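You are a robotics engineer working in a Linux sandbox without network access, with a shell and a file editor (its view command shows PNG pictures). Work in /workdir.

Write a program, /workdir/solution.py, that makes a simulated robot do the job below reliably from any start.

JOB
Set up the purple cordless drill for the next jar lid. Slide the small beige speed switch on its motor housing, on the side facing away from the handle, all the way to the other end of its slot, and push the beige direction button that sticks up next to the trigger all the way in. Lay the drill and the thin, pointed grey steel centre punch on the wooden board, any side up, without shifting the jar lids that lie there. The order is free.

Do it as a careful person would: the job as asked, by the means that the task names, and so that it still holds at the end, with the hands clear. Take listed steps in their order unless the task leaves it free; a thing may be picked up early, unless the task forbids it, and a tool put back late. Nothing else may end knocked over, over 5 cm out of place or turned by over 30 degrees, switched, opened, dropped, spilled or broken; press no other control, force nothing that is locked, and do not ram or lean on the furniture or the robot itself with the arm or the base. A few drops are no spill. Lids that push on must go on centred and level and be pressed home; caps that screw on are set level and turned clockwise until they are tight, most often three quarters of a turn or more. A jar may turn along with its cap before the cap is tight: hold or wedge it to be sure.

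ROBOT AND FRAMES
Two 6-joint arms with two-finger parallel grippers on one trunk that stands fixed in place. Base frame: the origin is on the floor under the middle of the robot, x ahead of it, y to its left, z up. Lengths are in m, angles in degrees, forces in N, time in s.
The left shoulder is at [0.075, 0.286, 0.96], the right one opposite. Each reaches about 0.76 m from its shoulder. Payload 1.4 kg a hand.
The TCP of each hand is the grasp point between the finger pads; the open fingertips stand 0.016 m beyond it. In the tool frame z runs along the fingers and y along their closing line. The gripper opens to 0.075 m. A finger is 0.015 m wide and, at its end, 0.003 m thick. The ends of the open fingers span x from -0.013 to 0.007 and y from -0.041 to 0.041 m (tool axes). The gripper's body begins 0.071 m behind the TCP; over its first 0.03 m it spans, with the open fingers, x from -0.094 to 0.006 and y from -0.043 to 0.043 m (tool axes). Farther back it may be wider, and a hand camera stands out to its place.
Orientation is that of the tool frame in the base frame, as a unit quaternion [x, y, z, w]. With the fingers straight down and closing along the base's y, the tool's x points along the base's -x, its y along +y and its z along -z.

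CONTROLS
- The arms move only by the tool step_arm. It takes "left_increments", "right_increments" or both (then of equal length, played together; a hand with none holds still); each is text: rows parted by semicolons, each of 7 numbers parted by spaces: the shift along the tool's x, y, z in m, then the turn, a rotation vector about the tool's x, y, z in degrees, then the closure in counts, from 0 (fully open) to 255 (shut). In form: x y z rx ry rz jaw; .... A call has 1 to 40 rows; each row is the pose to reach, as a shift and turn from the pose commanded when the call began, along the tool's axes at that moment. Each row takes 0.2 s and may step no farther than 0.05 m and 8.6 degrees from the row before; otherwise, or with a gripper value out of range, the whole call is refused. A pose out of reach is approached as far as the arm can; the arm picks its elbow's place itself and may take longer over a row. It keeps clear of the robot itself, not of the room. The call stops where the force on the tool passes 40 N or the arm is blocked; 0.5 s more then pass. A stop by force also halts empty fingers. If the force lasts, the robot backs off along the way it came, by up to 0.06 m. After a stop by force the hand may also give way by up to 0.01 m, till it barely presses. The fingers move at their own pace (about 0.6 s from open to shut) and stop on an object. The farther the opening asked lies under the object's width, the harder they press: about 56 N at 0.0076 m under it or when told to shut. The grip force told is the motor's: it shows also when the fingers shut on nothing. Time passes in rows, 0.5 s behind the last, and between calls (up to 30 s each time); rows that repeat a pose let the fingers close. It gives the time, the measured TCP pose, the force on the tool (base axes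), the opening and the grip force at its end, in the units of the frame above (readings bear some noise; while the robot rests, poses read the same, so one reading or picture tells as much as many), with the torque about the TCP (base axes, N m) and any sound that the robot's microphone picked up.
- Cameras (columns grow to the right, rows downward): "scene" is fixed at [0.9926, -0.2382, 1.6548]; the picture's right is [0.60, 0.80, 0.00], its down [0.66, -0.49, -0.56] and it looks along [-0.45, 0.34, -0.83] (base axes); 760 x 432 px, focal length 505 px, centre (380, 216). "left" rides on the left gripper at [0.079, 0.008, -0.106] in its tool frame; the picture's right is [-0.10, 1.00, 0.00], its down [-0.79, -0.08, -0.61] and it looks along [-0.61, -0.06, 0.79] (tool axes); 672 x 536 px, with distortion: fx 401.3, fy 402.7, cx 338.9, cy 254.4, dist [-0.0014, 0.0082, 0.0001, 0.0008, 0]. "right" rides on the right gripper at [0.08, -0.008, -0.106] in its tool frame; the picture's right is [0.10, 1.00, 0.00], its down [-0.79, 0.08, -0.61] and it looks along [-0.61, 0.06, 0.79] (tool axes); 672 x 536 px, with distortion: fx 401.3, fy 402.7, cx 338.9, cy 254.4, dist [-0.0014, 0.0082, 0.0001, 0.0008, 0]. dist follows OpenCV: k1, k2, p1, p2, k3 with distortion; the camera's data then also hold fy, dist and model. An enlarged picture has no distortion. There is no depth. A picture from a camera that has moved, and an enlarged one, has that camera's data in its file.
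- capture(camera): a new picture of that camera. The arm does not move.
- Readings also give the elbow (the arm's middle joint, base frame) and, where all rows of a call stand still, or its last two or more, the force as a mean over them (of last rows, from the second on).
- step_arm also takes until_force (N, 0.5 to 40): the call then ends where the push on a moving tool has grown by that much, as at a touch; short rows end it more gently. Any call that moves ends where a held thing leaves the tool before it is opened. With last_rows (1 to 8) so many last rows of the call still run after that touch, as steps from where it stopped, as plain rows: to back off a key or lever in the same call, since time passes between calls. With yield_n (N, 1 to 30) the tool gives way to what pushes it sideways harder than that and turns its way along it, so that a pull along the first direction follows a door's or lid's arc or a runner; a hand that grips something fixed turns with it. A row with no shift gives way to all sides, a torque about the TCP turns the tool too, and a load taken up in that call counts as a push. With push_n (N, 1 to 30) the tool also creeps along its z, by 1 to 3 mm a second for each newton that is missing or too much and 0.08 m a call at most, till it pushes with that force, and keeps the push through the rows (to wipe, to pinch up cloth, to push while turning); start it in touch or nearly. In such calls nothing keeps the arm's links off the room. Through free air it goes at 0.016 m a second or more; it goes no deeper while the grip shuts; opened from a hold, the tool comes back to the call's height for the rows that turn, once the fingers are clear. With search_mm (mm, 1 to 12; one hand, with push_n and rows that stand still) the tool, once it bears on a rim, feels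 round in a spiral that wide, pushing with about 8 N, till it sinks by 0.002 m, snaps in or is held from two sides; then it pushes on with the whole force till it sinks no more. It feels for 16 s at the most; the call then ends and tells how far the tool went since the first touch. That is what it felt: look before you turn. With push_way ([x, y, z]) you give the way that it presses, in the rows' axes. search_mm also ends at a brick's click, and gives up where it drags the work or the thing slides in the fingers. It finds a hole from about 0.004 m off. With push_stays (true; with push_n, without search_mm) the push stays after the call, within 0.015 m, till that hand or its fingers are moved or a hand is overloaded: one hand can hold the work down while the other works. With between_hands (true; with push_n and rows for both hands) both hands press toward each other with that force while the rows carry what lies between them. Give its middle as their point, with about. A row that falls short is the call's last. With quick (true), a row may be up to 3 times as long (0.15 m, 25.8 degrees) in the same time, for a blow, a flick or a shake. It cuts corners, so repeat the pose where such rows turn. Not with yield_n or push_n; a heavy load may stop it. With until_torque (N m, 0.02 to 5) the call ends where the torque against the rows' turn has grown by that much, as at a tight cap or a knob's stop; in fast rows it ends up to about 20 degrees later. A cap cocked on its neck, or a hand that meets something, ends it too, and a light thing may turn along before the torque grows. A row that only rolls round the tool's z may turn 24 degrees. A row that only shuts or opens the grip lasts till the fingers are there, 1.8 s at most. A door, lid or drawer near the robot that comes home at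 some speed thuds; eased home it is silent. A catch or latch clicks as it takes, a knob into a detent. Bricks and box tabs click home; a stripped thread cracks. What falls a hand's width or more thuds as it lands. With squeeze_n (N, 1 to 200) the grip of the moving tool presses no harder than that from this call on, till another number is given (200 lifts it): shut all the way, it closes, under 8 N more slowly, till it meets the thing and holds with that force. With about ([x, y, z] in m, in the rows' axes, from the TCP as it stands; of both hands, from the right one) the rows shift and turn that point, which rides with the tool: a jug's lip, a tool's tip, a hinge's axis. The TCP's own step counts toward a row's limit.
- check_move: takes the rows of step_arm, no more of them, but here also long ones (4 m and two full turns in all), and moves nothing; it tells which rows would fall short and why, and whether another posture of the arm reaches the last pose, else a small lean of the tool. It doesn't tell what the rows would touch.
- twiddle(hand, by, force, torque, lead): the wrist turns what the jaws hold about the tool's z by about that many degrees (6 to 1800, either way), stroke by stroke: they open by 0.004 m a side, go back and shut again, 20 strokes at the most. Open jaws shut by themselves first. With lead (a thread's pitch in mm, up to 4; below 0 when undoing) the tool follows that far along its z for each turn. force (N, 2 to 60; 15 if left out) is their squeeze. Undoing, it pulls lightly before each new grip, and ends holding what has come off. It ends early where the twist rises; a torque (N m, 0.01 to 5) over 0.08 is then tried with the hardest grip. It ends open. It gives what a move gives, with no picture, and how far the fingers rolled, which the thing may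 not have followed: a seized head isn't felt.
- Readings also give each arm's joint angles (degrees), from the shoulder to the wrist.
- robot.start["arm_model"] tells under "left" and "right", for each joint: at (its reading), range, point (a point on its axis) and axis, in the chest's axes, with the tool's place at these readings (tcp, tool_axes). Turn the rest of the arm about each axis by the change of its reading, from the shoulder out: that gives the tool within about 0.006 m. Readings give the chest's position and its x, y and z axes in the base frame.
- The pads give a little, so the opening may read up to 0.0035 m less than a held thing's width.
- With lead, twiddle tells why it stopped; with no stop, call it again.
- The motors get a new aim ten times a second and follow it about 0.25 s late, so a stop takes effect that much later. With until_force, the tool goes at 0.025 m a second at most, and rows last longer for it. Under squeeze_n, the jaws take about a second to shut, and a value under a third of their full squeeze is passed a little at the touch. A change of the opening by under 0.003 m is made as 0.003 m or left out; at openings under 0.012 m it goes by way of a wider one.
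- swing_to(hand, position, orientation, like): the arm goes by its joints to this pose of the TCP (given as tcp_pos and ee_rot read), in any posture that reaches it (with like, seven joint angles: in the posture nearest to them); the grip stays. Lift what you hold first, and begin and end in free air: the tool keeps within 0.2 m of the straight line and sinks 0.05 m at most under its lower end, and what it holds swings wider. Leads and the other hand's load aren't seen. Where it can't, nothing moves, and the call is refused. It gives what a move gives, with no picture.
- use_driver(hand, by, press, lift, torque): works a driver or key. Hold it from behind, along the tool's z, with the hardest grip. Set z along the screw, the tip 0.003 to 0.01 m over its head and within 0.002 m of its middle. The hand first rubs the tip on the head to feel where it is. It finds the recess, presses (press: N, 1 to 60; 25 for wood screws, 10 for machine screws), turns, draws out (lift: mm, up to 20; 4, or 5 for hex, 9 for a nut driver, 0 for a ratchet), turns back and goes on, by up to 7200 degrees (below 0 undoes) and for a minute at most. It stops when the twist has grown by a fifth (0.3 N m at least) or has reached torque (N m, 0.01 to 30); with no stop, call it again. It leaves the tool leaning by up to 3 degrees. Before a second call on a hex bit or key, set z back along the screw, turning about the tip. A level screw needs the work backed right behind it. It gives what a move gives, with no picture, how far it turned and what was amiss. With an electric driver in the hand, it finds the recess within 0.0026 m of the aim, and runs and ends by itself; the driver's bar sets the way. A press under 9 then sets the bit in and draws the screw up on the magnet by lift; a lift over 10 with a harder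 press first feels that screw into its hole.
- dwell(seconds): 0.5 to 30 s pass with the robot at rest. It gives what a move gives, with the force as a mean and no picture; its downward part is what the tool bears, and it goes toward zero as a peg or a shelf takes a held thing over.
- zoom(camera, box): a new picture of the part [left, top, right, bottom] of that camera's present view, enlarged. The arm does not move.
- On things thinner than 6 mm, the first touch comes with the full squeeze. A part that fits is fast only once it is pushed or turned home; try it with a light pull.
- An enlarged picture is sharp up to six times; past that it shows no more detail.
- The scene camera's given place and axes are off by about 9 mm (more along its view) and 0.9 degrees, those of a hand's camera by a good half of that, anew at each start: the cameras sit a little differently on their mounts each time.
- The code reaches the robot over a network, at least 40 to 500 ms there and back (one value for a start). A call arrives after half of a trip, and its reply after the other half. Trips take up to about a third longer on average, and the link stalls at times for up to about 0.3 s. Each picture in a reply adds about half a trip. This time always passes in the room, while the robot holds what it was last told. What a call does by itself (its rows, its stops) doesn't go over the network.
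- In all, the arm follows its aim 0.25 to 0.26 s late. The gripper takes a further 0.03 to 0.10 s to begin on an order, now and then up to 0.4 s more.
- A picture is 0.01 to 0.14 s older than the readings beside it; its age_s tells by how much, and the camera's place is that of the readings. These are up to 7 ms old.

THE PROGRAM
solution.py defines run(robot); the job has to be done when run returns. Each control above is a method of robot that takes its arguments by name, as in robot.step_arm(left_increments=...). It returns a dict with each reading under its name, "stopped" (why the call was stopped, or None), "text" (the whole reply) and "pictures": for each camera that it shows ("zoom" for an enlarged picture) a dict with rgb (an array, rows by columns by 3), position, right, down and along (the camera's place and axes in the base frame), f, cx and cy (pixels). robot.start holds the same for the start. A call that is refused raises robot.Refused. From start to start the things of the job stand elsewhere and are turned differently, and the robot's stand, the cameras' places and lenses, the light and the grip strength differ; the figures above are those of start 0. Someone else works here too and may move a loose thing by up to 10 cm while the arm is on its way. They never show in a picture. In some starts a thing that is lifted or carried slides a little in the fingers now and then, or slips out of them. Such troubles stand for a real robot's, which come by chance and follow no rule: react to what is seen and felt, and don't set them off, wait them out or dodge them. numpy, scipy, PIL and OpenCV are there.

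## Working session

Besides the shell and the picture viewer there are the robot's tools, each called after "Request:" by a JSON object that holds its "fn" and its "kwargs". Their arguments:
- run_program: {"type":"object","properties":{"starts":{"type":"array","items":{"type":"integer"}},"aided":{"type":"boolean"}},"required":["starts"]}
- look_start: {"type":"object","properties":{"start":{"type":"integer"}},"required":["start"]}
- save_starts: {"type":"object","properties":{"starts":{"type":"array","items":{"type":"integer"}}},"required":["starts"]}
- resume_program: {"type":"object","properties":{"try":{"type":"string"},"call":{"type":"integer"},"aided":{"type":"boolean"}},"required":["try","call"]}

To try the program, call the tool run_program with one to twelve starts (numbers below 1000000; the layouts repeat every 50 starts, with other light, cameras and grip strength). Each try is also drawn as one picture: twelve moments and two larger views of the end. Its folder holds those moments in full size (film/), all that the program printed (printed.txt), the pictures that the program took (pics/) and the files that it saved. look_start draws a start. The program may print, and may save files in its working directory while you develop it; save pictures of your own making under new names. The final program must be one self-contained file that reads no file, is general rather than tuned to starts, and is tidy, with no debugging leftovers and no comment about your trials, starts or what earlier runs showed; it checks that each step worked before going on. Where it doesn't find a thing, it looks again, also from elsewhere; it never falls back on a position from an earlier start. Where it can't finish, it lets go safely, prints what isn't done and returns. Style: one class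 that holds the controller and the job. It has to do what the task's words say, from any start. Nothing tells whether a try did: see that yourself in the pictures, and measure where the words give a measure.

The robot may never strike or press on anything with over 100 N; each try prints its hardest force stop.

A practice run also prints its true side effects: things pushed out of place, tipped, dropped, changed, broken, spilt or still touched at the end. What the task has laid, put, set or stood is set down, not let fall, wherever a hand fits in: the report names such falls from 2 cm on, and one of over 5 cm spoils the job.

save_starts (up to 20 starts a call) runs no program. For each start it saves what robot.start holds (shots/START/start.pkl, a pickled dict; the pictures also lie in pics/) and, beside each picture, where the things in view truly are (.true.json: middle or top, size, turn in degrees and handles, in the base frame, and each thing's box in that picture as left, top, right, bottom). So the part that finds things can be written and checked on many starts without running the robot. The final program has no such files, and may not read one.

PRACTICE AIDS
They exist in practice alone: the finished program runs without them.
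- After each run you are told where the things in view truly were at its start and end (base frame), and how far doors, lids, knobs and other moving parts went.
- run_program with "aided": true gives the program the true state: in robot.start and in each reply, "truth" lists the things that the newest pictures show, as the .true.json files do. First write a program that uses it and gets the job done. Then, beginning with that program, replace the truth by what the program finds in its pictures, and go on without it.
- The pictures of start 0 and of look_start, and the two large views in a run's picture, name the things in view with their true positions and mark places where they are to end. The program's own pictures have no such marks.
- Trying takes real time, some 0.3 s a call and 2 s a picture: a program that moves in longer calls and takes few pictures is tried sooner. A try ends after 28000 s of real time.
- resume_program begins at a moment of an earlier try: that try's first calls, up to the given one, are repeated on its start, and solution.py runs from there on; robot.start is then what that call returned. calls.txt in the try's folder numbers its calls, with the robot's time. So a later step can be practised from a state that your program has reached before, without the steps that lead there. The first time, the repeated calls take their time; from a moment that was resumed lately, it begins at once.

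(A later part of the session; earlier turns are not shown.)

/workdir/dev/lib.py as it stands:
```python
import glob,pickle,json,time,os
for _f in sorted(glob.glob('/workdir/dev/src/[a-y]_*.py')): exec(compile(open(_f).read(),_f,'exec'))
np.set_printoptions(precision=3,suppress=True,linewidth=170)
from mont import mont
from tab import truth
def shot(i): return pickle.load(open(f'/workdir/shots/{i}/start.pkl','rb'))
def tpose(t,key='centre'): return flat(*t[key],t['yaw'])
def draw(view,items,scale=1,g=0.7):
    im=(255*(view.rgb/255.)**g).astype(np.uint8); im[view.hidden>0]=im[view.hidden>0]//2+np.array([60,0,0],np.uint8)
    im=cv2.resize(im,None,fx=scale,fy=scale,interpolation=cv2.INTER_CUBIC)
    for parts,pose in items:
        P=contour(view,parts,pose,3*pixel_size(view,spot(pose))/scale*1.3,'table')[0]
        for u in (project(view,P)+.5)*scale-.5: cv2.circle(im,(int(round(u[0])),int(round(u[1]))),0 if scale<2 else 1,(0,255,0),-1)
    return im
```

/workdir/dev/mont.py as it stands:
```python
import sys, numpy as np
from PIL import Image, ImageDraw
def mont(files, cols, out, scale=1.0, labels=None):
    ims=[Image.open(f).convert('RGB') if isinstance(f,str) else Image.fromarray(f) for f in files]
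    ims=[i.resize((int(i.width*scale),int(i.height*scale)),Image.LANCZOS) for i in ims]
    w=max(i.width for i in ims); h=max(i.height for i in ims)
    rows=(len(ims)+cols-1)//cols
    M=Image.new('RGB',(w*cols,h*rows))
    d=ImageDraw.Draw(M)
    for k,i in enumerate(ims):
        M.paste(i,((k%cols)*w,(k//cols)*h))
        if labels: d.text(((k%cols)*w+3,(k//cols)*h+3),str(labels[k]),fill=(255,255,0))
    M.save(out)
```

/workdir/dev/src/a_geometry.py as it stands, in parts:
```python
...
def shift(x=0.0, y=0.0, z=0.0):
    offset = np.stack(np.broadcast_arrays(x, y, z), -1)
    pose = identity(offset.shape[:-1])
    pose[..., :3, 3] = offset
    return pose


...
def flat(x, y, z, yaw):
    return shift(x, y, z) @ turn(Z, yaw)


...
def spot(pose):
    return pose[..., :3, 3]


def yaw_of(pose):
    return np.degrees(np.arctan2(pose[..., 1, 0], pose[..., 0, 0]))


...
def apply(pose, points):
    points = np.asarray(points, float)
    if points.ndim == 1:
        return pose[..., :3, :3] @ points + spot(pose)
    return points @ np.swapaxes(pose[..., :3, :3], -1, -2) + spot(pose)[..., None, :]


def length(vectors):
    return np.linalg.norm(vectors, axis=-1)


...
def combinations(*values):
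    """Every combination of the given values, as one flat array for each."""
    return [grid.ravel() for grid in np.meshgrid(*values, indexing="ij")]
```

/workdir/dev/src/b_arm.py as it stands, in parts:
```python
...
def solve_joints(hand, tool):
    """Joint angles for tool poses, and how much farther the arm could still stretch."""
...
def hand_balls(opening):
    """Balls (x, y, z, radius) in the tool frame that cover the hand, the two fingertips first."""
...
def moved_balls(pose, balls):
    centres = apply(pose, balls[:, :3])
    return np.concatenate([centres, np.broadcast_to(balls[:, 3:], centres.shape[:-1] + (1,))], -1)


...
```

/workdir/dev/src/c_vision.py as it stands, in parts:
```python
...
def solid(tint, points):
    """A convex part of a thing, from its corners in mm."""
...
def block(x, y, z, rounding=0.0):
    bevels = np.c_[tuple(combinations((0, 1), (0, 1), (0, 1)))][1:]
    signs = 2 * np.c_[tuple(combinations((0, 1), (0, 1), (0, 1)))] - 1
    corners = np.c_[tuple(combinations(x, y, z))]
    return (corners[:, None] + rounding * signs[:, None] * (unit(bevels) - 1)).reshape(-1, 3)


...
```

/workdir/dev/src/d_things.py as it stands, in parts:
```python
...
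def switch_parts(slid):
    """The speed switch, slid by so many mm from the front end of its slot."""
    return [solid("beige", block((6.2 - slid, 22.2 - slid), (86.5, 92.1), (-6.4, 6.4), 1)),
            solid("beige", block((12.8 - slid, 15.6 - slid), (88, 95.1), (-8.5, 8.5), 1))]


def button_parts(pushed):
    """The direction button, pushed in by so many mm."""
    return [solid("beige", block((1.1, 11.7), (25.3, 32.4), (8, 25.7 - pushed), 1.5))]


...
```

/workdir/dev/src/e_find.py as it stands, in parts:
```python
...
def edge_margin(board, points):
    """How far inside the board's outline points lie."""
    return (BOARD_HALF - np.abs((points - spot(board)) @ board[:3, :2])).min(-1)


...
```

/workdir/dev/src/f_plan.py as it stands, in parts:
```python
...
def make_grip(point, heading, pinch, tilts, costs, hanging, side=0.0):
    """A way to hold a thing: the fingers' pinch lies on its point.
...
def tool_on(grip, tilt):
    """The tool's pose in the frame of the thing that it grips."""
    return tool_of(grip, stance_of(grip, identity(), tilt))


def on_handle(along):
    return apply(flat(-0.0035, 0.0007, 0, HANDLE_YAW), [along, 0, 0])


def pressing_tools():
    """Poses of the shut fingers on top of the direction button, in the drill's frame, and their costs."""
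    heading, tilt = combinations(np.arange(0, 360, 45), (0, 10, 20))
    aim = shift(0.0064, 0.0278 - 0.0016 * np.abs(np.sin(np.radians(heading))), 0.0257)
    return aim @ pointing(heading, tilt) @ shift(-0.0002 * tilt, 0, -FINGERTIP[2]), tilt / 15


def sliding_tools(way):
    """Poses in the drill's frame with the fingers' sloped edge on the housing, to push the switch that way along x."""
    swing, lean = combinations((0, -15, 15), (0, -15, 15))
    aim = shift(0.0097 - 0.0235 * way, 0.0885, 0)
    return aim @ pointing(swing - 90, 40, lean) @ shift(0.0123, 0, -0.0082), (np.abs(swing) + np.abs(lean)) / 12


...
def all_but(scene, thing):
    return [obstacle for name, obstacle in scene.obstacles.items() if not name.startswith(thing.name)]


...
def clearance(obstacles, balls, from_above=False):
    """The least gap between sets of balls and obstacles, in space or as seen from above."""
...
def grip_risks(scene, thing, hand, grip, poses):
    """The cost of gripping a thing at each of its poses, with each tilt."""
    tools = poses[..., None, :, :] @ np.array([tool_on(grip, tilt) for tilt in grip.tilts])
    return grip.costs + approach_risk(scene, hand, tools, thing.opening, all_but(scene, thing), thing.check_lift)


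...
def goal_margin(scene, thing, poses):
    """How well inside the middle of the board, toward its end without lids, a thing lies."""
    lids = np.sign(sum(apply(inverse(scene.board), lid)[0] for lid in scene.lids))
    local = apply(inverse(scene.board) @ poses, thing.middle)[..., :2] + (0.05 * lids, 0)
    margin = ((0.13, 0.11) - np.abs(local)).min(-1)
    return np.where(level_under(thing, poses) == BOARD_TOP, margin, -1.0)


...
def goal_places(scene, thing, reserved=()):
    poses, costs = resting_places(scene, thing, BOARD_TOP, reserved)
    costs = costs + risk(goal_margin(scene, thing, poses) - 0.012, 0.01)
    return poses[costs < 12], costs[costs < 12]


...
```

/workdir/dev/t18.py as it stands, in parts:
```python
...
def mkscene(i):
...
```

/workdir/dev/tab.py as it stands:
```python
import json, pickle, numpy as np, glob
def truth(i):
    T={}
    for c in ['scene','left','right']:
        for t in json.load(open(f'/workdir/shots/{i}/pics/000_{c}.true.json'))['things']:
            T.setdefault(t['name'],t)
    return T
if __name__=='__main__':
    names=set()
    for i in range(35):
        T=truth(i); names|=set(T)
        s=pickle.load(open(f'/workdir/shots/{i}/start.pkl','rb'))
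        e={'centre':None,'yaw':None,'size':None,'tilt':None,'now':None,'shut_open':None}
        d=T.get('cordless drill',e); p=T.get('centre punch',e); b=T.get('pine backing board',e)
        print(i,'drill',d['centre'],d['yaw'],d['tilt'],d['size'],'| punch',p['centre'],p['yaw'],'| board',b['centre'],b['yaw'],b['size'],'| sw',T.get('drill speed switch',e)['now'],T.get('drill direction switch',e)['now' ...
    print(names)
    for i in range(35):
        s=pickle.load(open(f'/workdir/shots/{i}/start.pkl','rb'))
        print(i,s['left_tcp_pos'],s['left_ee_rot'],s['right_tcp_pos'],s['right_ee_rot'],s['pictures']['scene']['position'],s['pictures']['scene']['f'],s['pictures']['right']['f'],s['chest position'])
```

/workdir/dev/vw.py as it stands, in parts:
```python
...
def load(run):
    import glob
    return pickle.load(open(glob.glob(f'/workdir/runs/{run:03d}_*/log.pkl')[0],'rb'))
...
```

```bash
cd /workdir/dev; cat > t19.py <<'E'
from t18 import *
for i in range(50):
    sc=mkscene(i); sc.obstacles.pop('punch'); D=sc.poses['drill']; g=DRILL_THING.grips[0]
    tools=D@np.array([tool_on(g,t) for t in g.tilts]); j,st=solve_joints('right',tools)
    cl=clearance(all_but(sc,DRILL_THING),moved_balls(tools,hand_balls(0.075)))
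    r=grip_risks(sc,DRILL_THING,'right',g,D)
    if r.min()>2.5: print(i,spot(D)[:2],'stretch',(st*1000).round(),'clear',(cl*1000).round(),'risk',r.round(1))
E
python3 t19.py; python3 -c "
from mont import mont
mont([f'/tmp/plan{i}.png' for i in (4,8,23,26,32,34,35,39,41,38,44,19)],4,'/workdir/view/plans.png',1.3,[str(i) for i in (4,8,23,26,32,34,35,39,41,38,44,19)])"
```

```text
0 [ 0.672 -0.16 ] stretch [-163. -123.  -83.  -44.  -13.   12.   28.] clear [18. 17. 17. 16. 17. 17. 13.] risk [156.6 136.5 135.8 136.1  96.7   3.9   4.9]
4 [ 0.707 -0.195] stretch [-189. -150. -111.  -73.  -43.  -19.   -2.] clear [18. 17. 17. 16. 17. 17. 13.] risk [155.9 136.4 135.8 136.1 136.8 116.7  84.2]
6 [ 0.672 -0.231] stretch [-149. -111.  -72.  -34.   -5.   19.   34.] clear [18. 17. 17. 16. 17. 17. 13.] risk [157.  136.7 135.8 136.1  84.1   3.4   4.9]
7 [ 0.672 -0.16 ] stretch [-163. -123.  -83.  -44.  -13.   12.   28.] clear [18. 17. 17. 16. 17. 17. 13.] risk [156.6 136.5 135.8 136.1  96.7   3.9   4.9]
8 [ 0.707 -0.195] stretch [-189. -150. -111.  -73.  -43.  -19.   -2.] clear [18. 17. 17. 16. 17. 17. 13.] risk [155.9 136.4 135.8 136.1 136.8 116.7  84.2]
12 [ 0.637 -0.124] stretch [-140.  -99.  -58.  -18.   13.   39.   55.] clear [18. 17. 17. 16. 17. 17. 13.] risk [157.2 136.6 135.8 111.5   2.8   3.1   4.8]
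22 [ 0.672 -0.16 ] stretch [-163. -123.  -83.  -44.  -13.   12.   28.] clear [18. 17. 17. 16. 17. 17. 13.] risk [156.6 136.5 135.8 136.1  96.7   3.9   4.9]
26 [ 0.672 -0.231] stretch [-149. -111.  -72.  -34.   -5.   19.   34.] clear [18. 17. 17. 16. 17. 17. 13.] risk [157.  136.7 135.8 136.1  84.1   3.4   4.9]
27 [ 0.672 -0.16 ] stretch [-163. -123.  -83.  -44.  -13.   12.   28.] clear [18. 17. 17. 16. 17. 17. 13.] risk [156.6 136.5 135.8 136.1  96.7   3.9   4.9]
28 [ 0.672 -0.231] stretch [-149. -111.  -72.  -34.   -5.   19.   34.] clear [18. 17. 17. 16. 17. 17. 13.] risk [157.  136.7 135.8 136.1  84.1   3.4   4.9]
29 [ 0.672 -0.16 ] stretch [-163. -123.  -83.  -44.  -13.   12.   28.] clear [18. 17. 17. 16. 17. 17. 13.] risk [156.6 136.5 135.8 136.1  96.7   3.9   4.9]
32 [ 0.672 -0.23 ] stretch [-149. -111.  -72.  -35.   -5.   18.   34.] clear [18. 17. 17. 16. 17. 17. 13.] risk [157.  136.7 135.8 136.1  84.1   3.4   4.9]
34 [ 0.707 -0.195] stretch [-189. -150. -111.  -73.  -43.  -19.   -2.] clear [18. 17. 17. 16. 17. 17. 13.] risk [155.9 136.4 135.8 136.1 136.8 116.7  84.2]
35 [ 0.707 -0.195] stretch [-189. -150. -111.  -73.  -43.  -19.   -2.] clear [18. 17. 17. 16. 17. 17. 13.] risk [155.9 136.4 135.8 136.1 136.8 116.7  84.2]
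38 [ 0.672 -0.231] stretch [-149. -111.  -72.  -34.   -5.   19.   34.] clear [18. 17. 17. 16. 17. 17. 13.] risk [157.  136.7 135.8 136.1  84.1   3.4   4.9]
39 [ 0.707 -0.195] stretch [-189. -150. -111.  -73.  -43.  -19.   -2.] clear [18. 17. 17. 16. 17. 17. 13.] risk [155.9 136.4 135.8 136.1 136.8 116.7  84.2]
40 [ 0.672 -0.231] stretch [-149. -111.  -72.  -34.   -5.   19.   34.] clear [18. 17. 17. 16. 17. 17. 13.] risk [157.  136.7 135.8 136.1  84.1   3.4   4.9]
41 [ 0.672 -0.231] stretch [-149. -111.  -72.  -34.   -5.   19.   34.] clear [18. 17. 17. 16. 17. 17. 13.] risk [157.  136.7 135.8 136.1  84.1   3.4   4.9]
44 [ 0.672 -0.23 ] stretch [-149. -111.  -72.  -35.   -5.   18.   34.] clear [18. 17. 17. 16. 17. 17. 13.] risk [157.  136.7 135.8 136.1  84.1   3.4   4.9]
45 [ 0.672 -0.23 ] stretch [-149. -111.  -72.  -35.   -5.   18.   34.] clear [18. 17. 17. 16. 17. 17. 13.] risk [157.  136.7 135.8 136.1  84.1   3.4   4.9]
47 [ 0.672 -0.231] stretch [-149. -111.  -72.  -34.   -5.   19.   34.] clear [18. 17. 17. 16. 17. 17. 13.] risk [157.  136.7 135.8 136.1  84.1   3.4   4.9]
48 [ 0.637 -0.124] stretch [-140.  -99.  -58.  -18.   13.   39.   55.] clear [18. 17. 17. 16. 17. 17. 13.] risk [157.2 136.6 135.8 111.5   2.8   3.1   4.8]
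```

View /workdir/view/plans.png

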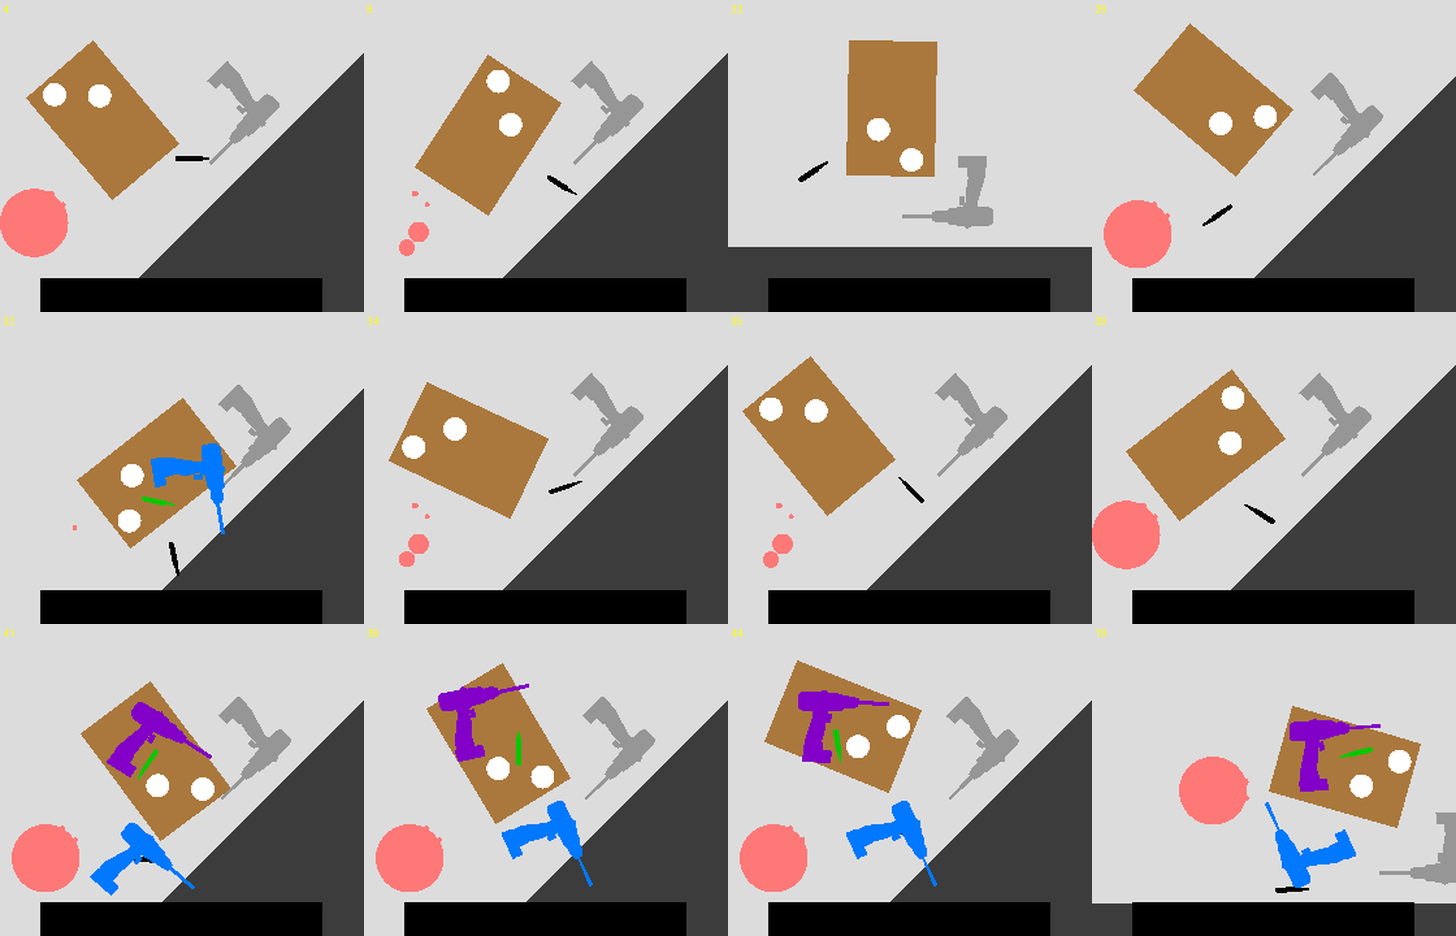

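```bash
cd /workdir/dev
cat e10.py; cat > t20.py <<'E'
from lib import *
def cloud(pts,n=4000):
    p=solid('black',pts); h=ConvexHull(p.corners); tri=h.points[h.simplices]; r=np.random.default_rng(0)
    a=length(np.cross(tri[:,1]-tri[:,0],tri[:,2]-tri[:,0])); k=r.choice(len(tri),n,p=a/a.sum()); w=r.dirichlet([.5,.5,.5],n)
    return np.vstack([np.einsum('ij,ijk->ik',w,tri[k]),p.corners])
def handcloud(op):
    h=500*op; out={}
    for s in (-1,1):
        tip=[(6,0,16),(-6,0,16),(6,2.7,16),(-6,2.7,16),(6,7.2,-12),(-28.4,7.2,-12),(-28.4,0,-12),(6,0,-12)]
        mid=[(6,7.2,-12),(-28.4,7.2,-12),(-28.4,0,-12),(6,0,-12),(6,18,-39),(-54,18,-39),(6,0,-39),(-54,0,-39)]
        top=[(6,18,-39),(-54,18,-39),(6,0,-39),(-54,0,-39),(6,25,-55),(-90,25,-55),(6,0,-69),(-90,0,-69),(-90,0,-55),(6,25,-69),(-90,25,-69)]
        out[f'f{s}']=np.vstack([cloud([(x,s*(y+h),z) for x,y,z in P],1500) for P in (tip,mid,top)])
    out['rail']=cloud(block((-94,6),(-45,45),(-85,-69)),1500); out['cam']=cloud(block((66,104),(-26,26),(-134,-96),8),500)
    return out
NAMES='cap motor collar chuck nose bit pad pad2 handle neck foot battery sole trigger plate rib button'.split()
PARTS=DRILL_BODY+switch_parts(0)+button_parts(0)
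def gaps(tool,op,skip=(),lim=12):
    H=handcloud(op); res={}
    for hn,P in H.items():
        Q=apply(tool,P); res[(hn,'table')]=Q[:,2].min()+0.033
        for n,p in zip(NAMES,PARTS):
            if n not in skip: res[(hn,n)]=(Q@p.planes[:,:3].T+p.planes[:,3]).max(1).min()
    return ' '.join(f'{a}-{b}:{1000*v:.0f}' for (a,b),v in sorted(res.items(),key=lambda x:x[1]) if v<lim/1000)
if __name__=='__main__':
    for g in DRILL_THING.grips:
        for t in g.tilts:
            print('G',g.heading,t,'open',gaps(tool_on(g,t),0.075,lim=9),'| shut',gaps(tool_on(g,t),0.044,('handle',),9))
    T,c=pressing_tools()
    for t,(h,tl) in zip(T,zip(*combinations(np.arange(0,360,45),(0,10,20)))): print('press',h,tl,gaps(shift(z=-0.008)@t,0,('button',),8))
    for way in (-1,1):
      T,c=sliding_tools(way)
      for t,(a,b) in zip(T,zip(*combinations((0,-15,15),(0,-15,15)))): print('slide',way,a,b,gaps(t,0,(),5),'|',gaps(shift(x=way*0.018)@t,0,(),3))
E
python3 t20.py
```

```text
def run(robot):
    c=Lab(robot); T=truthof(robot.start)
    c.swing('left',(0.15,0.55,1.03),tool(50,0)); c.swing('right',(0.15,-0.55,1.03),tool(-50,0))
    o=c.cap('scene','scene'); pic=o['pictures']['scene']; T.update(truthof(o))
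    for n in ('centre punch','chalk marker'):
        if n in T:
            uv=proj(pic,np.array(T[n]['centre'])); w=0.11*pic['f']/np.linalg.norm(np.array(T[n]['centre'])-pic['position'])
            b=[max(uv[0]-w,0),max(uv[1]-w*.7,0),min(uv[0]+w,760),min(uv[1]+w*.7,432)]
            if b[2]>b[0]+20 and b[3]>b[1]+20: c.zoom('scene',b,'zoom '+n)
    P=T['centre punch']; best=[]
    for h in ('left','right'):
        for hd in (P['yaw'],P['yaw']+180):
            for t in (0,15,30):
                G=Pose(P['centre'],tool(hd,t))@Pose((0,0,-0.11)); q=ik(h,G.p,G.R)
                if ok(q) and G(np.array([0.085,0,-0.115]))[0]>0.1: best.append((abs(q[5])/60+q[6]*10+t/30,h,G))
    _,h,G=min(best,key=lambda b:b[0])
    c.swing(h,G.p+[0,0,0.05],G.R); c.servo(h,G,n=1); c.cap(h,'punch'); c.servo(h,G@Pose((0,0,0.055)),n=1); c.cap(h,'punch')
    c.save()
G -102.0 0.0 open f1-battery:8 | shut f1-foot:2 f-1-foot:9
G -102.0 10.0 open  | shut f1-foot:8
G -102.0 20.0 open  | shut 
G -102.0 30.0 open  | shut 
G -102.0 38.0 open  | shut 
G -102.0 45.0 open cam-motor:3 cam-rib:3 cam-plate:4 cam-collar:7 | shut cam-motor:3 cam-rib:3 cam-plate:4 cam-collar:7 f1-trigger:8 f-1-neck:9
G -102.0 50.0 open cam-plate:-1 cam-motor:-0 cam-rib:1 cam-collar:6 f1-trigger:8 | shut cam-plate:-1 cam-motor:-0 cam-rib:1 f1-trigger:5 cam-collar:6 f-1-neck:7
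G 78.0 20.0 open  | shut 
G 78.0 28.0 open  | shut 
G 78.0 35.0 open  | shut 
G 78.0 42.0 open  | shut f-1-foot:6
press 0 0 f1-neck:-3 f-1-neck:-3 f1-motor:7
press 0 10 f1-neck:-3 f-1-neck:-3 f1-motor:6
press 0 20 f1-neck:-3 f-1-neck:-2 f1-motor:6
press 45 0 f1-neck:-2 f-1-neck:-2 f1-motor:5 f1-pad:6 f-1-handle:6 f-1-motor:7
press 45 10 f1-neck:-3 f-1-neck:-2 f1-motor:5 f-1-handle:6 f-1-motor:6
press 45 20 f1-neck:-3 f-1-neck:-2 f1-motor:5 f-1-handle:6 f-1-motor:7
press 90 0 f1-neck:-2 f-1-neck:-2 f-1-pad:4 f1-pad:4 f1-motor:5 f-1-motor:5 f-1-handle:6 f1-handle:6
press 90 10 f1-neck:-2 f-1-neck:-1 f1-motor:5 f-1-motor:5 f1-handle:6 f-1-handle:7 f-1-pad:7 f1-pad:7
press 90 20 f1-neck:-2 f-1-neck:-1 f1-motor:5 f-1-motor:5 f1-handle:7 f-1-handle:7
press 135 0 f1-neck:-3 f-1-neck:-3 f-1-motor:5 f-1-pad:6 f1-handle:6 f1-motor:6
press 135 10 f1-neck:-2 f-1-neck:-1 f-1-motor:5 f1-motor:6 f1-handle:6
press 135 20 f1-neck:-1 f-1-neck:-1 f-1-motor:5 f1-motor:7 f1-handle:7
press 180 0 f-1-neck:-3 f1-neck:-3 f-1-motor:7
press 180 10 f-1-neck:-2 f1-neck:-2 f-1-motor:6
press 180 20 f-1-neck:-1 f1-neck:-1 f-1-motor:6
press 225 0 f-1-neck:-2 f1-neck:-2 f1-handle:3 f-1-handle:5 f-1-motor:5 f1-motor:7
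press 225 10 f-1-neck:-2 f1-neck:-1 f1-handle:3 f-1-handle:5 f-1-motor:6 f1-motor:7
press 225 20 f-1-neck:-2 f1-neck:-1 f1-handle:4 f-1-handle:5 f-1-motor:7
press 270 0 f-1-neck:-2 f1-neck:-2 f-1-handle:3 f1-handle:4 f-1-motor:5 f1-motor:5
press 270 10 f-1-neck:-3 f1-neck:-2 f-1-handle:3 f1-handle:3 f-1-motor:7 f1-motor:7
press 270 20 f-1-neck:-3 f1-neck:-2 f-1-handle:3 f1-handle:4
press 315 0 f-1-neck:-3 f1-neck:-3 f-1-handle:5 f1-motor:5 f-1-motor:6 f1-handle:7
press 315 10 f-1-neck:-3 f1-neck:-3 f-1-handle:5 f1-motor:6 f1-handle:7 f-1-motor:7
press 315 20 f-1-neck:-3 f1-neck:-2 f-1-handle:5 f1-motor:7 f1-handle:7
slide -1 0 0 f-1-motor:0 f1-motor:0 | f-1-plate:-3 f1-plate:-3 f-1-rib:-1 f1-rib:-0 f-1-motor:0 f1-motor:0
slide -1 0 -15 f-1-motor:0 f1-motor:0 | f-1-plate:-3 f1-plate:-3 f-1-rib:-1 f1-rib:-1 f-1-motor:0 f1-motor:0
slide -1 0 15 f-1-motor:0 f1-motor:0 f-1-plate:4 | f-1-plate:-3 f1-plate:-3 f-1-rib:-1 f1-rib:-1 f1-motor:0 f-1-motor:0
slide -1 -15 0 f1-motor:0 f-1-motor:0 | f-1-plate:-3 f1-plate:-3 f-1-rib:-1 f1-motor:-1 f1-rib:-0 f-1-motor:0
slide -1 -15 -15 f1-motor:0 f-1-motor:0 f1-collar:4 | f1-plate:-3 f-1-plate:-3 f-1-rib:-1 f1-rib:-1 f1-motor:-1 f-1-motor:0
slide -1 -15 15 f1-motor:0 f-1-motor:0 f-1-plate:5 | f-1-plate:-3 f1-plate:-3 f-1-rib:-1 f1-rib:-1 f1-motor:-1 f-1-motor:0
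slide -1 15 0 f-1-motor:-0 f1-motor:0 f-1-plate:5 | f1-plate:-3 f-1-plate:-3 f-1-rib:-1 f1-rib:-1 f-1-motor:-1 f1-motor:0
slide -1 15 -15 f-1-motor:-1 f1-motor:0 f-1-plate:5 | f1-plate:-3 f-1-plate:-3 f-1-rib:-1 f1-rib:-1 f-1-motor:-1 f1-motor:0
slide -1 15 15 f-1-motor:-1 f1-motor:0 f-1-plate:3 | f-1-plate:-3 f1-plate:-3 f-1-rib:-1 f1-rib:-1 f-1-motor:-1 f1-motor:0
slide 1 0 0 f-1-motor:-0 f1-motor:-0 | f1-plate:-2 f-1-motor:0 f1-motor:0 f-1-plate:2
slide 1 0 -15 f-1-motor:-0 f1-motor:-0 | f1-plate:-3 f-1-motor:-0 f1-motor:0 f-1-plate:1 f1-rib:1
slide 1 0 15 f1-motor:-0 f-1-motor:-0 | f1-plate:-3 f1-motor:0 f-1-motor:0 f-1-plate:1
slide 1 -15 0 f1-motor:-1 f-1-motor:-0 | f1-plate:-3 f1-motor:-1 f-1-motor:0 f-1-plate:1 f1-rib:2
slide 1 -15 -15 f1-motor:-1 f-1-motor:-0 | f1-plate:-2 f1-motor:-1 f1-rib:-0 f-1-plate:-0 f-1-motor:0
slide 1 -15 15 f1-motor:-1 f-1-motor:-0 | f1-plate:-2 f1-motor:-1 f-1-plate:-0 f-1-motor:0 f1-rib:1
slide 1 15 0 f-1-motor:-1 f1-motor:-0 | f1-plate:-2 f-1-motor:-1 f1-motor:0 f-1-plate:2
slide 1 15 -15 f-1-motor:-1 f1-motor:-0 | f1-plate:-2 f-1-motor:-1 f1-motor:0 f-1-plate:1 f1-rib:2
slide 1 15 15 f-1-motor:-1 f1-motor:-0 | f1-plate:-2 f-1-motor:-1 f1-motor:0 f-1-plate:1
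```

```bash
cd /workdir/dev
cat > t21.py <<'E'
from t18 import *
from t20 import gaps
for i in (23,26,32,41):
    sc=mkscene(i); sc.obstacles.pop('punch'); th=DRILL_THING; D=sc.poses['drill']
    goals,gc=goal_places(sc,th); print(i,'board',spot(sc.board).round(2),round(yaw_of(sc.board)),'D',spot(D).round(3),'goals',len(goals),gc.min().round(1))
    for h in HANDS:
        for g in th.grips:
            r=grip_risks(sc,th,h,g,goals).min(-1)+gc; k=r.argmin()
            print('  ',h,g.heading,'take',grip_risks(sc,th,h,g,D).min().round(1),'set',r.min().round(1),spot(goals[k]).round(2),round(yaw_of(goals[k])))
D=flat(.707,-.195,.793,135)
for hd in (180,0):
  for side in (-20,-10,0,10,20):
    g=make_grip((0.058,0.0605,0),hd,(-0.002,0,0.004),(0,10,20,30,38),(0,)*5,0,side)
    for t in g.tilts:
        j,st=solve_joints('right',D@tool_on(g,t))
        if st>-0.01: print(hd,side,t,round(st*1000),j.round(),gaps(tool_on(g,t),.075,lim=10),'|',gaps(tool_on(g,t),.05,('collar',),10))
E
python3 t21.py
```

```text
23 board [0.68 0.05 0.79] 179 D [ 0.412 -0.188  0.793] goals 1102 0.1
   left -102.0 take 3.6 set 137.2 [0.79 0.06 0.83] 19
   left 78.0 take 210.5 set 135.8 [0.78 0.06 0.83] -41
   right -102.0 take 0.5 set 136.8 [0.79 0.03 0.83] -171
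   right 78.0 take 136.5 set 135.4 [0.79 0.08 0.83] -11
26 board [0.71 0.18 0.79] -130 D [ 0.672 -0.231  0.793] goals 1090 0.1
   left -102.0 take 137.0 set 26.6 [0.7  0.26 0.83] 60
   left 78.0 take 167.7 set 88.5 [0.75 0.29 0.83] -70
   right -102.0 take 3.4 set 137.2 [0.79 0.21 0.83] 130
   right 78.0 take 210.5 set 135.6 [0.77 0.26 0.83] 10
32 board [0.52 0.08 0.79] 128 D [ 0.672 -0.23   0.793] goals 1097 0.1
   left -102.0 take 137.0 set 3.2 [0.52 0.04 0.83] 98
   left 78.0 take 167.7 set 0.7 [0.58 0.02 0.83] -82
   right -102.0 take 3.4 set 2.3 [ 0.55 -0.02  0.83] 138
   right 78.0 take 210.5 set 0.7 [ 0.6  -0.    0.83] -52
41 board [0.6  0.08 0.79] -143 D [ 0.672 -0.231  0.793] goals 1096 0.1
   left -102.0 take 137.0 set 3.6 [0.61 0.15 0.83] 37
   left 78.0 take 167.7 set 1.5 [0.67 0.12 0.83] -123
   right -102.0 take 3.4 set 137.3 [0.68 0.08 0.83] 117
   right 78.0 take 210.5 set 7.2 [0.65 0.06 0.83] -43
180 0 30.0 5 [15. 74. 17. 60. 26. 56.]  | f-1-motor:1 f1-motor:1 f-1-chuck:8 f1-chuck:8
180 0 38.0 23 [17. 66. 34. 46. 33. 56.]  | f1-motor:1 f-1-motor:1 f-1-chuck:8 f1-chuck:8
180 10 10.0 -7 [ 8. 82.  0. 71.  2. 53.]  | f1-motor:-0 f-1-motor:-0 f1-pad:8 f1-chuck:8 f-1-chuck:8
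180 10 20.0 18 [10. 66. 31. 50. 11. 55.]  | f1-motor:0 f-1-motor:0 f1-pad:8 f1-chuck:8 f-1-chuck:8
180 10 30.0 41 [13. 59. 46. 36. 20. 56.]  | f-1-motor:0 f1-motor:0 f-1-chuck:8 f1-chuck:8 f1-pad:9
180 10 38.0 58 [15. 56. 55. 27. 28. 56.]  | f1-motor:1 f-1-motor:1 f-1-chuck:8 f1-chuck:8
180 20 0.0 -1 [  3.  83.   0.  68. -13.  50.] f-1-table:8 | f-1-motor:-1 f1-motor:-1 f1-pad:4 f-1-plate:6 f-1-chuck:8 f1-chuck:8 f-1-rib:9
180 20 10.0 27 [ 6. 64. 38. 43. -5. 53.] f-1-table:7 | f-1-motor:-0 f1-motor:-0 f1-pad:4 f1-chuck:8 f-1-chuck:8
180 20 20.0 53 [ 8. 57. 52. 29.  5. 56.] f-1-table:6 | f-1-motor:0 f1-motor:0 f1-pad:4 f1-chuck:8 f-1-chuck:8
180 20 30.0 76 [11. 52. 63. 18. 15. 57.] f-1-table:6 | f1-motor:0 f-1-motor:0 f1-pad:5 f-1-chuck:8 f1-chuck:8
180 20 38.0 91 [14. 51. 69. 10. 23. 58.] f-1-table:6 | f1-motor:1 f-1-motor:1 f-1-chuck:8 f1-chuck:8 f1-pad:8
0 -20 0.0 52 [  11.   57.   52.   41.  -11. -123.] f1-table:8 | f-1-motor:3 f1-motor:3 f1-chuck:8 f-1-chuck:8
0 -20 10.0 27 [   8.   64.   37.   56.  -20. -127.] f1-table:7 | f1-motor:2 f-1-motor:2 f-1-pad:7 f-1-chuck:8 f1-chuck:8
0 -20 20.0 -3 [   5.   82.    0.   82.  -28. -133.] f1-table:6 | f-1-motor:1 f1-motor:1 f-1-pad:4 f1-chuck:8 f-1-chuck:8
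0 -10 0.0 17 [  12.   67.   29.   61.   -5. -122.]  | f-1-motor:3 f1-motor:3 f-1-chuck:8 f1-chuck:8
0 -10 10.0 -8 [  10.   81.    0.   83.  -14. -126.]  | f-1-motor:2 f1-motor:2 f1-chuck:8 f-1-chuck:8
```

```bash
cd /workdir/dev; cat > t21.py <<'E'
from t18 import *
from t20 import gaps
th=DRILL_THING
g2=make_grip(on_handle(-0.023), HANDLE_YAW, (-0.005, 0, 0.002), (20, 28, 35, 42,48), (1.2, 0.5, 0, 0.3,1), hanging=52)
for t in (45,48,52): print(t,gaps(tool_on(g2,t),.075,lim=10),'|',gaps(tool_on(g2,t),.044,('handle',),10))
g1=make_grip(on_handle(-0.032), HANDLE_YAW - 180, (-0.006, 0, 0.001), (0, 10, 20, 30, 38),(0, 0, 0.3, 0.8, 1.5), hanging=-8)
for i in range(50):
    sc=mkscene(i); sc.obstacles.pop('punch')
    x,y,yaw=combinations(np.arange(-0.18,0.181,0.008),np.arange(-0.104,0.105,0.008),np.arange(0,360,6))
    P=sc.board@flat(x,y,th.half_height,yaw); m=goal_margin(sc,th,P); P,m=P[m>0],m[m>0]
    sup=edge_margin(sc.board,apply(P,th.feet)).min(-1); P,m,sup=P[sup>0],m[sup>0],sup[sup>0]
    body=np.array([b for b in th.balls if b[3]>0.01]); lg=clearance([sc.obstacles['lids']],moved_balls(P,body),True)+0.008
    bg=clearance([sc.obstacles['lids']],moved_balls(P,th.balls),True)+0.008
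    out=[]
    for h in HANDS:
        for g in (g1,g2):
            st=np.max([np.where(np.abs(j[:,3:]).max(-1)<88,s,-1) for j,s in (solve_joints(h,P@tool_on(g,t)) for t in g.tilts)],0)
            sl=np.min([m,sup,lg,st],0); sl2=np.minimum(sl,bg); k=sl.argmax(); out.append((round(1000*sl[k]),round(1000*sl2.max())))
    if max(o[1] for o in out)<40: print(i,spot(sc.board)[:2].round(2),round(yaw_of(sc.board)),out)
E
python3 t21.py; python3 - <<'E'
import json
d=json.load(open('/workdir/shots/23/pics/000_scene.true.json'))
for t in (d if isinstance(d,list) else d.get('things',d)):
    if 'board' in str(t) or 'place' in str(t) or 'drill' == str(t.get('name'))[-5:]: print(t)
E
```

```text
45 f-1-battery:9 | f-1-foot:4 f1-foot:10
48 f-1-battery:6 rail-battery:8 | f-1-foot:2 f-1-battery:7 f1-foot:8 rail-battery:8
52 f-1-battery:2 rail-battery:3 | f-1-foot:-1 f-1-battery:3 rail-battery:3 f1-foot:4
14 [0.6 0.3] -139 [(25, 25), (39, 39), (-106, -106), (-26, -26)]
20 [0.65 0.23] -136 [(17, 17), (30, 30), (-95, -95), (-14, -14)]
23 [0.68 0.05] 179 [(-5, -5), (3, 3), (-24, -24), (5, 5)]
26 [0.71 0.18] -130 [(2, 2), (14, 14), (-102, -102), (-16, -16)]
38 [0.65 0.14] -149 [(7, 7), (21, 21), (-41, -41), (-4, -4)]
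44 [0.7 0.2] -112 [(11, 11), (28, 28), (-90, -90), (-13, -13)]
{'name': 'cordless drill', 'centre': [0.412, -0.188, 0.793], 'size': [0.137, 0.066, 0.178], 'yaw': 90.0, 'tilt': 90, 'foot_top_z': [0.76, 0.826], 'box': [278, 297, 416, 390]}
{'name': 'backing board', 'top': [0.734, 0.053, 0.793], 'size': [0.26, 0.22], 'yaw': 179.0}
{'name': 'pine backing board', 'centre': [0.684, 0.053, 0.776], 'size': [0.41, 0.268, 0.033], 'yaw': 179.0, 'tilt': 0, 'foot_top_z': [0.76, 0.793], 'box': [400, 200, 679, 325]}
```

```bash
cd /workdir
for d in runs/00[6-9]* runs/01[0-4]*; do echo $d $(ls $d/pics | grep -c png) $(grep -c -i "direction" $d/printed.txt); done; grep -l "press\|button" dev/e*.py; cat dev/e4.py | head -50
```

```text
runs/006_start23 35 0
runs/007_start23 21 2
runs/008_start23 29 1
runs/009_start23 5 0
runs/010_start23 52 20
runs/011_start23 57 1
runs/012_start23 8 0
runs/013_start23 6 0
runs/014_start23 34 0
dev/e6.py
dev/e7.py
dev/e8.py
def run(robot):
    c=Lab(robot); h='right'
    T=truthof(robot.start); d=T['cordless drill']; D=flat(*d['centre'],d['yaw'])
    c.swing('left',(0.25,0.5,1.05),tool(30,10))
    c.swing(h,(0.33,-0.40,0.90),tool(0,0)); c.calib(h)
    R=tool(-90,35)
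    G=D@at((0.030,0.092+0.02,0.07),R); c.swing(h,G.p,G.R); D=c.look(h,D,True)
    c.servo(h,D@at((0.032,0.092+0.015,0.03),R)); D=c.look(h,D)
    c.rows(h,[0,0,0],[0,0,0],jaw=255)
    c.servo(h,D@at((0.032,0.092+0.008,0.0),R),n=5); D=c.look(h,D)
    c.zoom(h,[200,120,480,340])
    for i in range(1):
        c.shift(h,D.R@[0,-0.02,0],step=0.002,until_force=4); c.show(h,'touch'); print(c.last['text'][:150]); D=c.look(h,D)
    c.zoom(h,[200,120,480,340]); c.tr()
    c.shift(h,D.R@[0,0.001,0]); c.show(h,'back')
    for i in range(7):
        c.shift(h,D.R@[-0.004,0,0],step=0.002); c.show(h,'slide'); D=c.look(h,D); print([ (k,v.get('now'),v['centre'],v.get('yaw')) for k,v in truthof(c.last).items() if k in ('cordless drill','drill speed switch')])
    c.shift(h,D.R@[0,0.02,0.02]); c.rows(h,[0,0,0],[0,0,0],jaw=0); D=c.look(h,D); c.zoom(h,[200,80,480,300])
    c.tr(); c.save()
```

```bash
cd /workdir/dev; ls ../runs/008_start23/pics | grep png | tr '\n' ' '; ls ../runs/007_start23/pics | grep png | tr '\n' ' '; python3 - <<'E'
from mont import mont
import glob
f=sorted(glob.glob('/workdir/runs/008_start23/pics/*.png'))
mont(f[3:27:2],4,'/workdir/view/m.png',0.55,[x.split('/')[-1] for x in f[3:27:2]])
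E
```

```text
000_left.png 000_right.png 000_scene.png 003_right.png 006_right.png 012_right.png 016_right.png 017_zoom.png 020_right.png 022_right.png 024_right.png 027_right.png 029_right.png 031_right.png 034_right.png 037_right.png 038_zoom.png 043_right.png 048_right.png 050_right.png 052_right.png 055_right.png 057_right.png 059_right.png 062_right.png 064_right.png 066_right.png 067_zoom.png 068_scene.png 000_left.png 000_right.png 000_scene.png 003_right.png 006_right.png 010_right.png 018_right.png 020_zoom.png 022_right.png 023_zoom.png 024_scene.png 027_right.png 029_right.png 032_right.png 034_right.png 036_right.png 039_right.png 041_right.png 044_right.png 046_zoom.png 047_scene.png 
```

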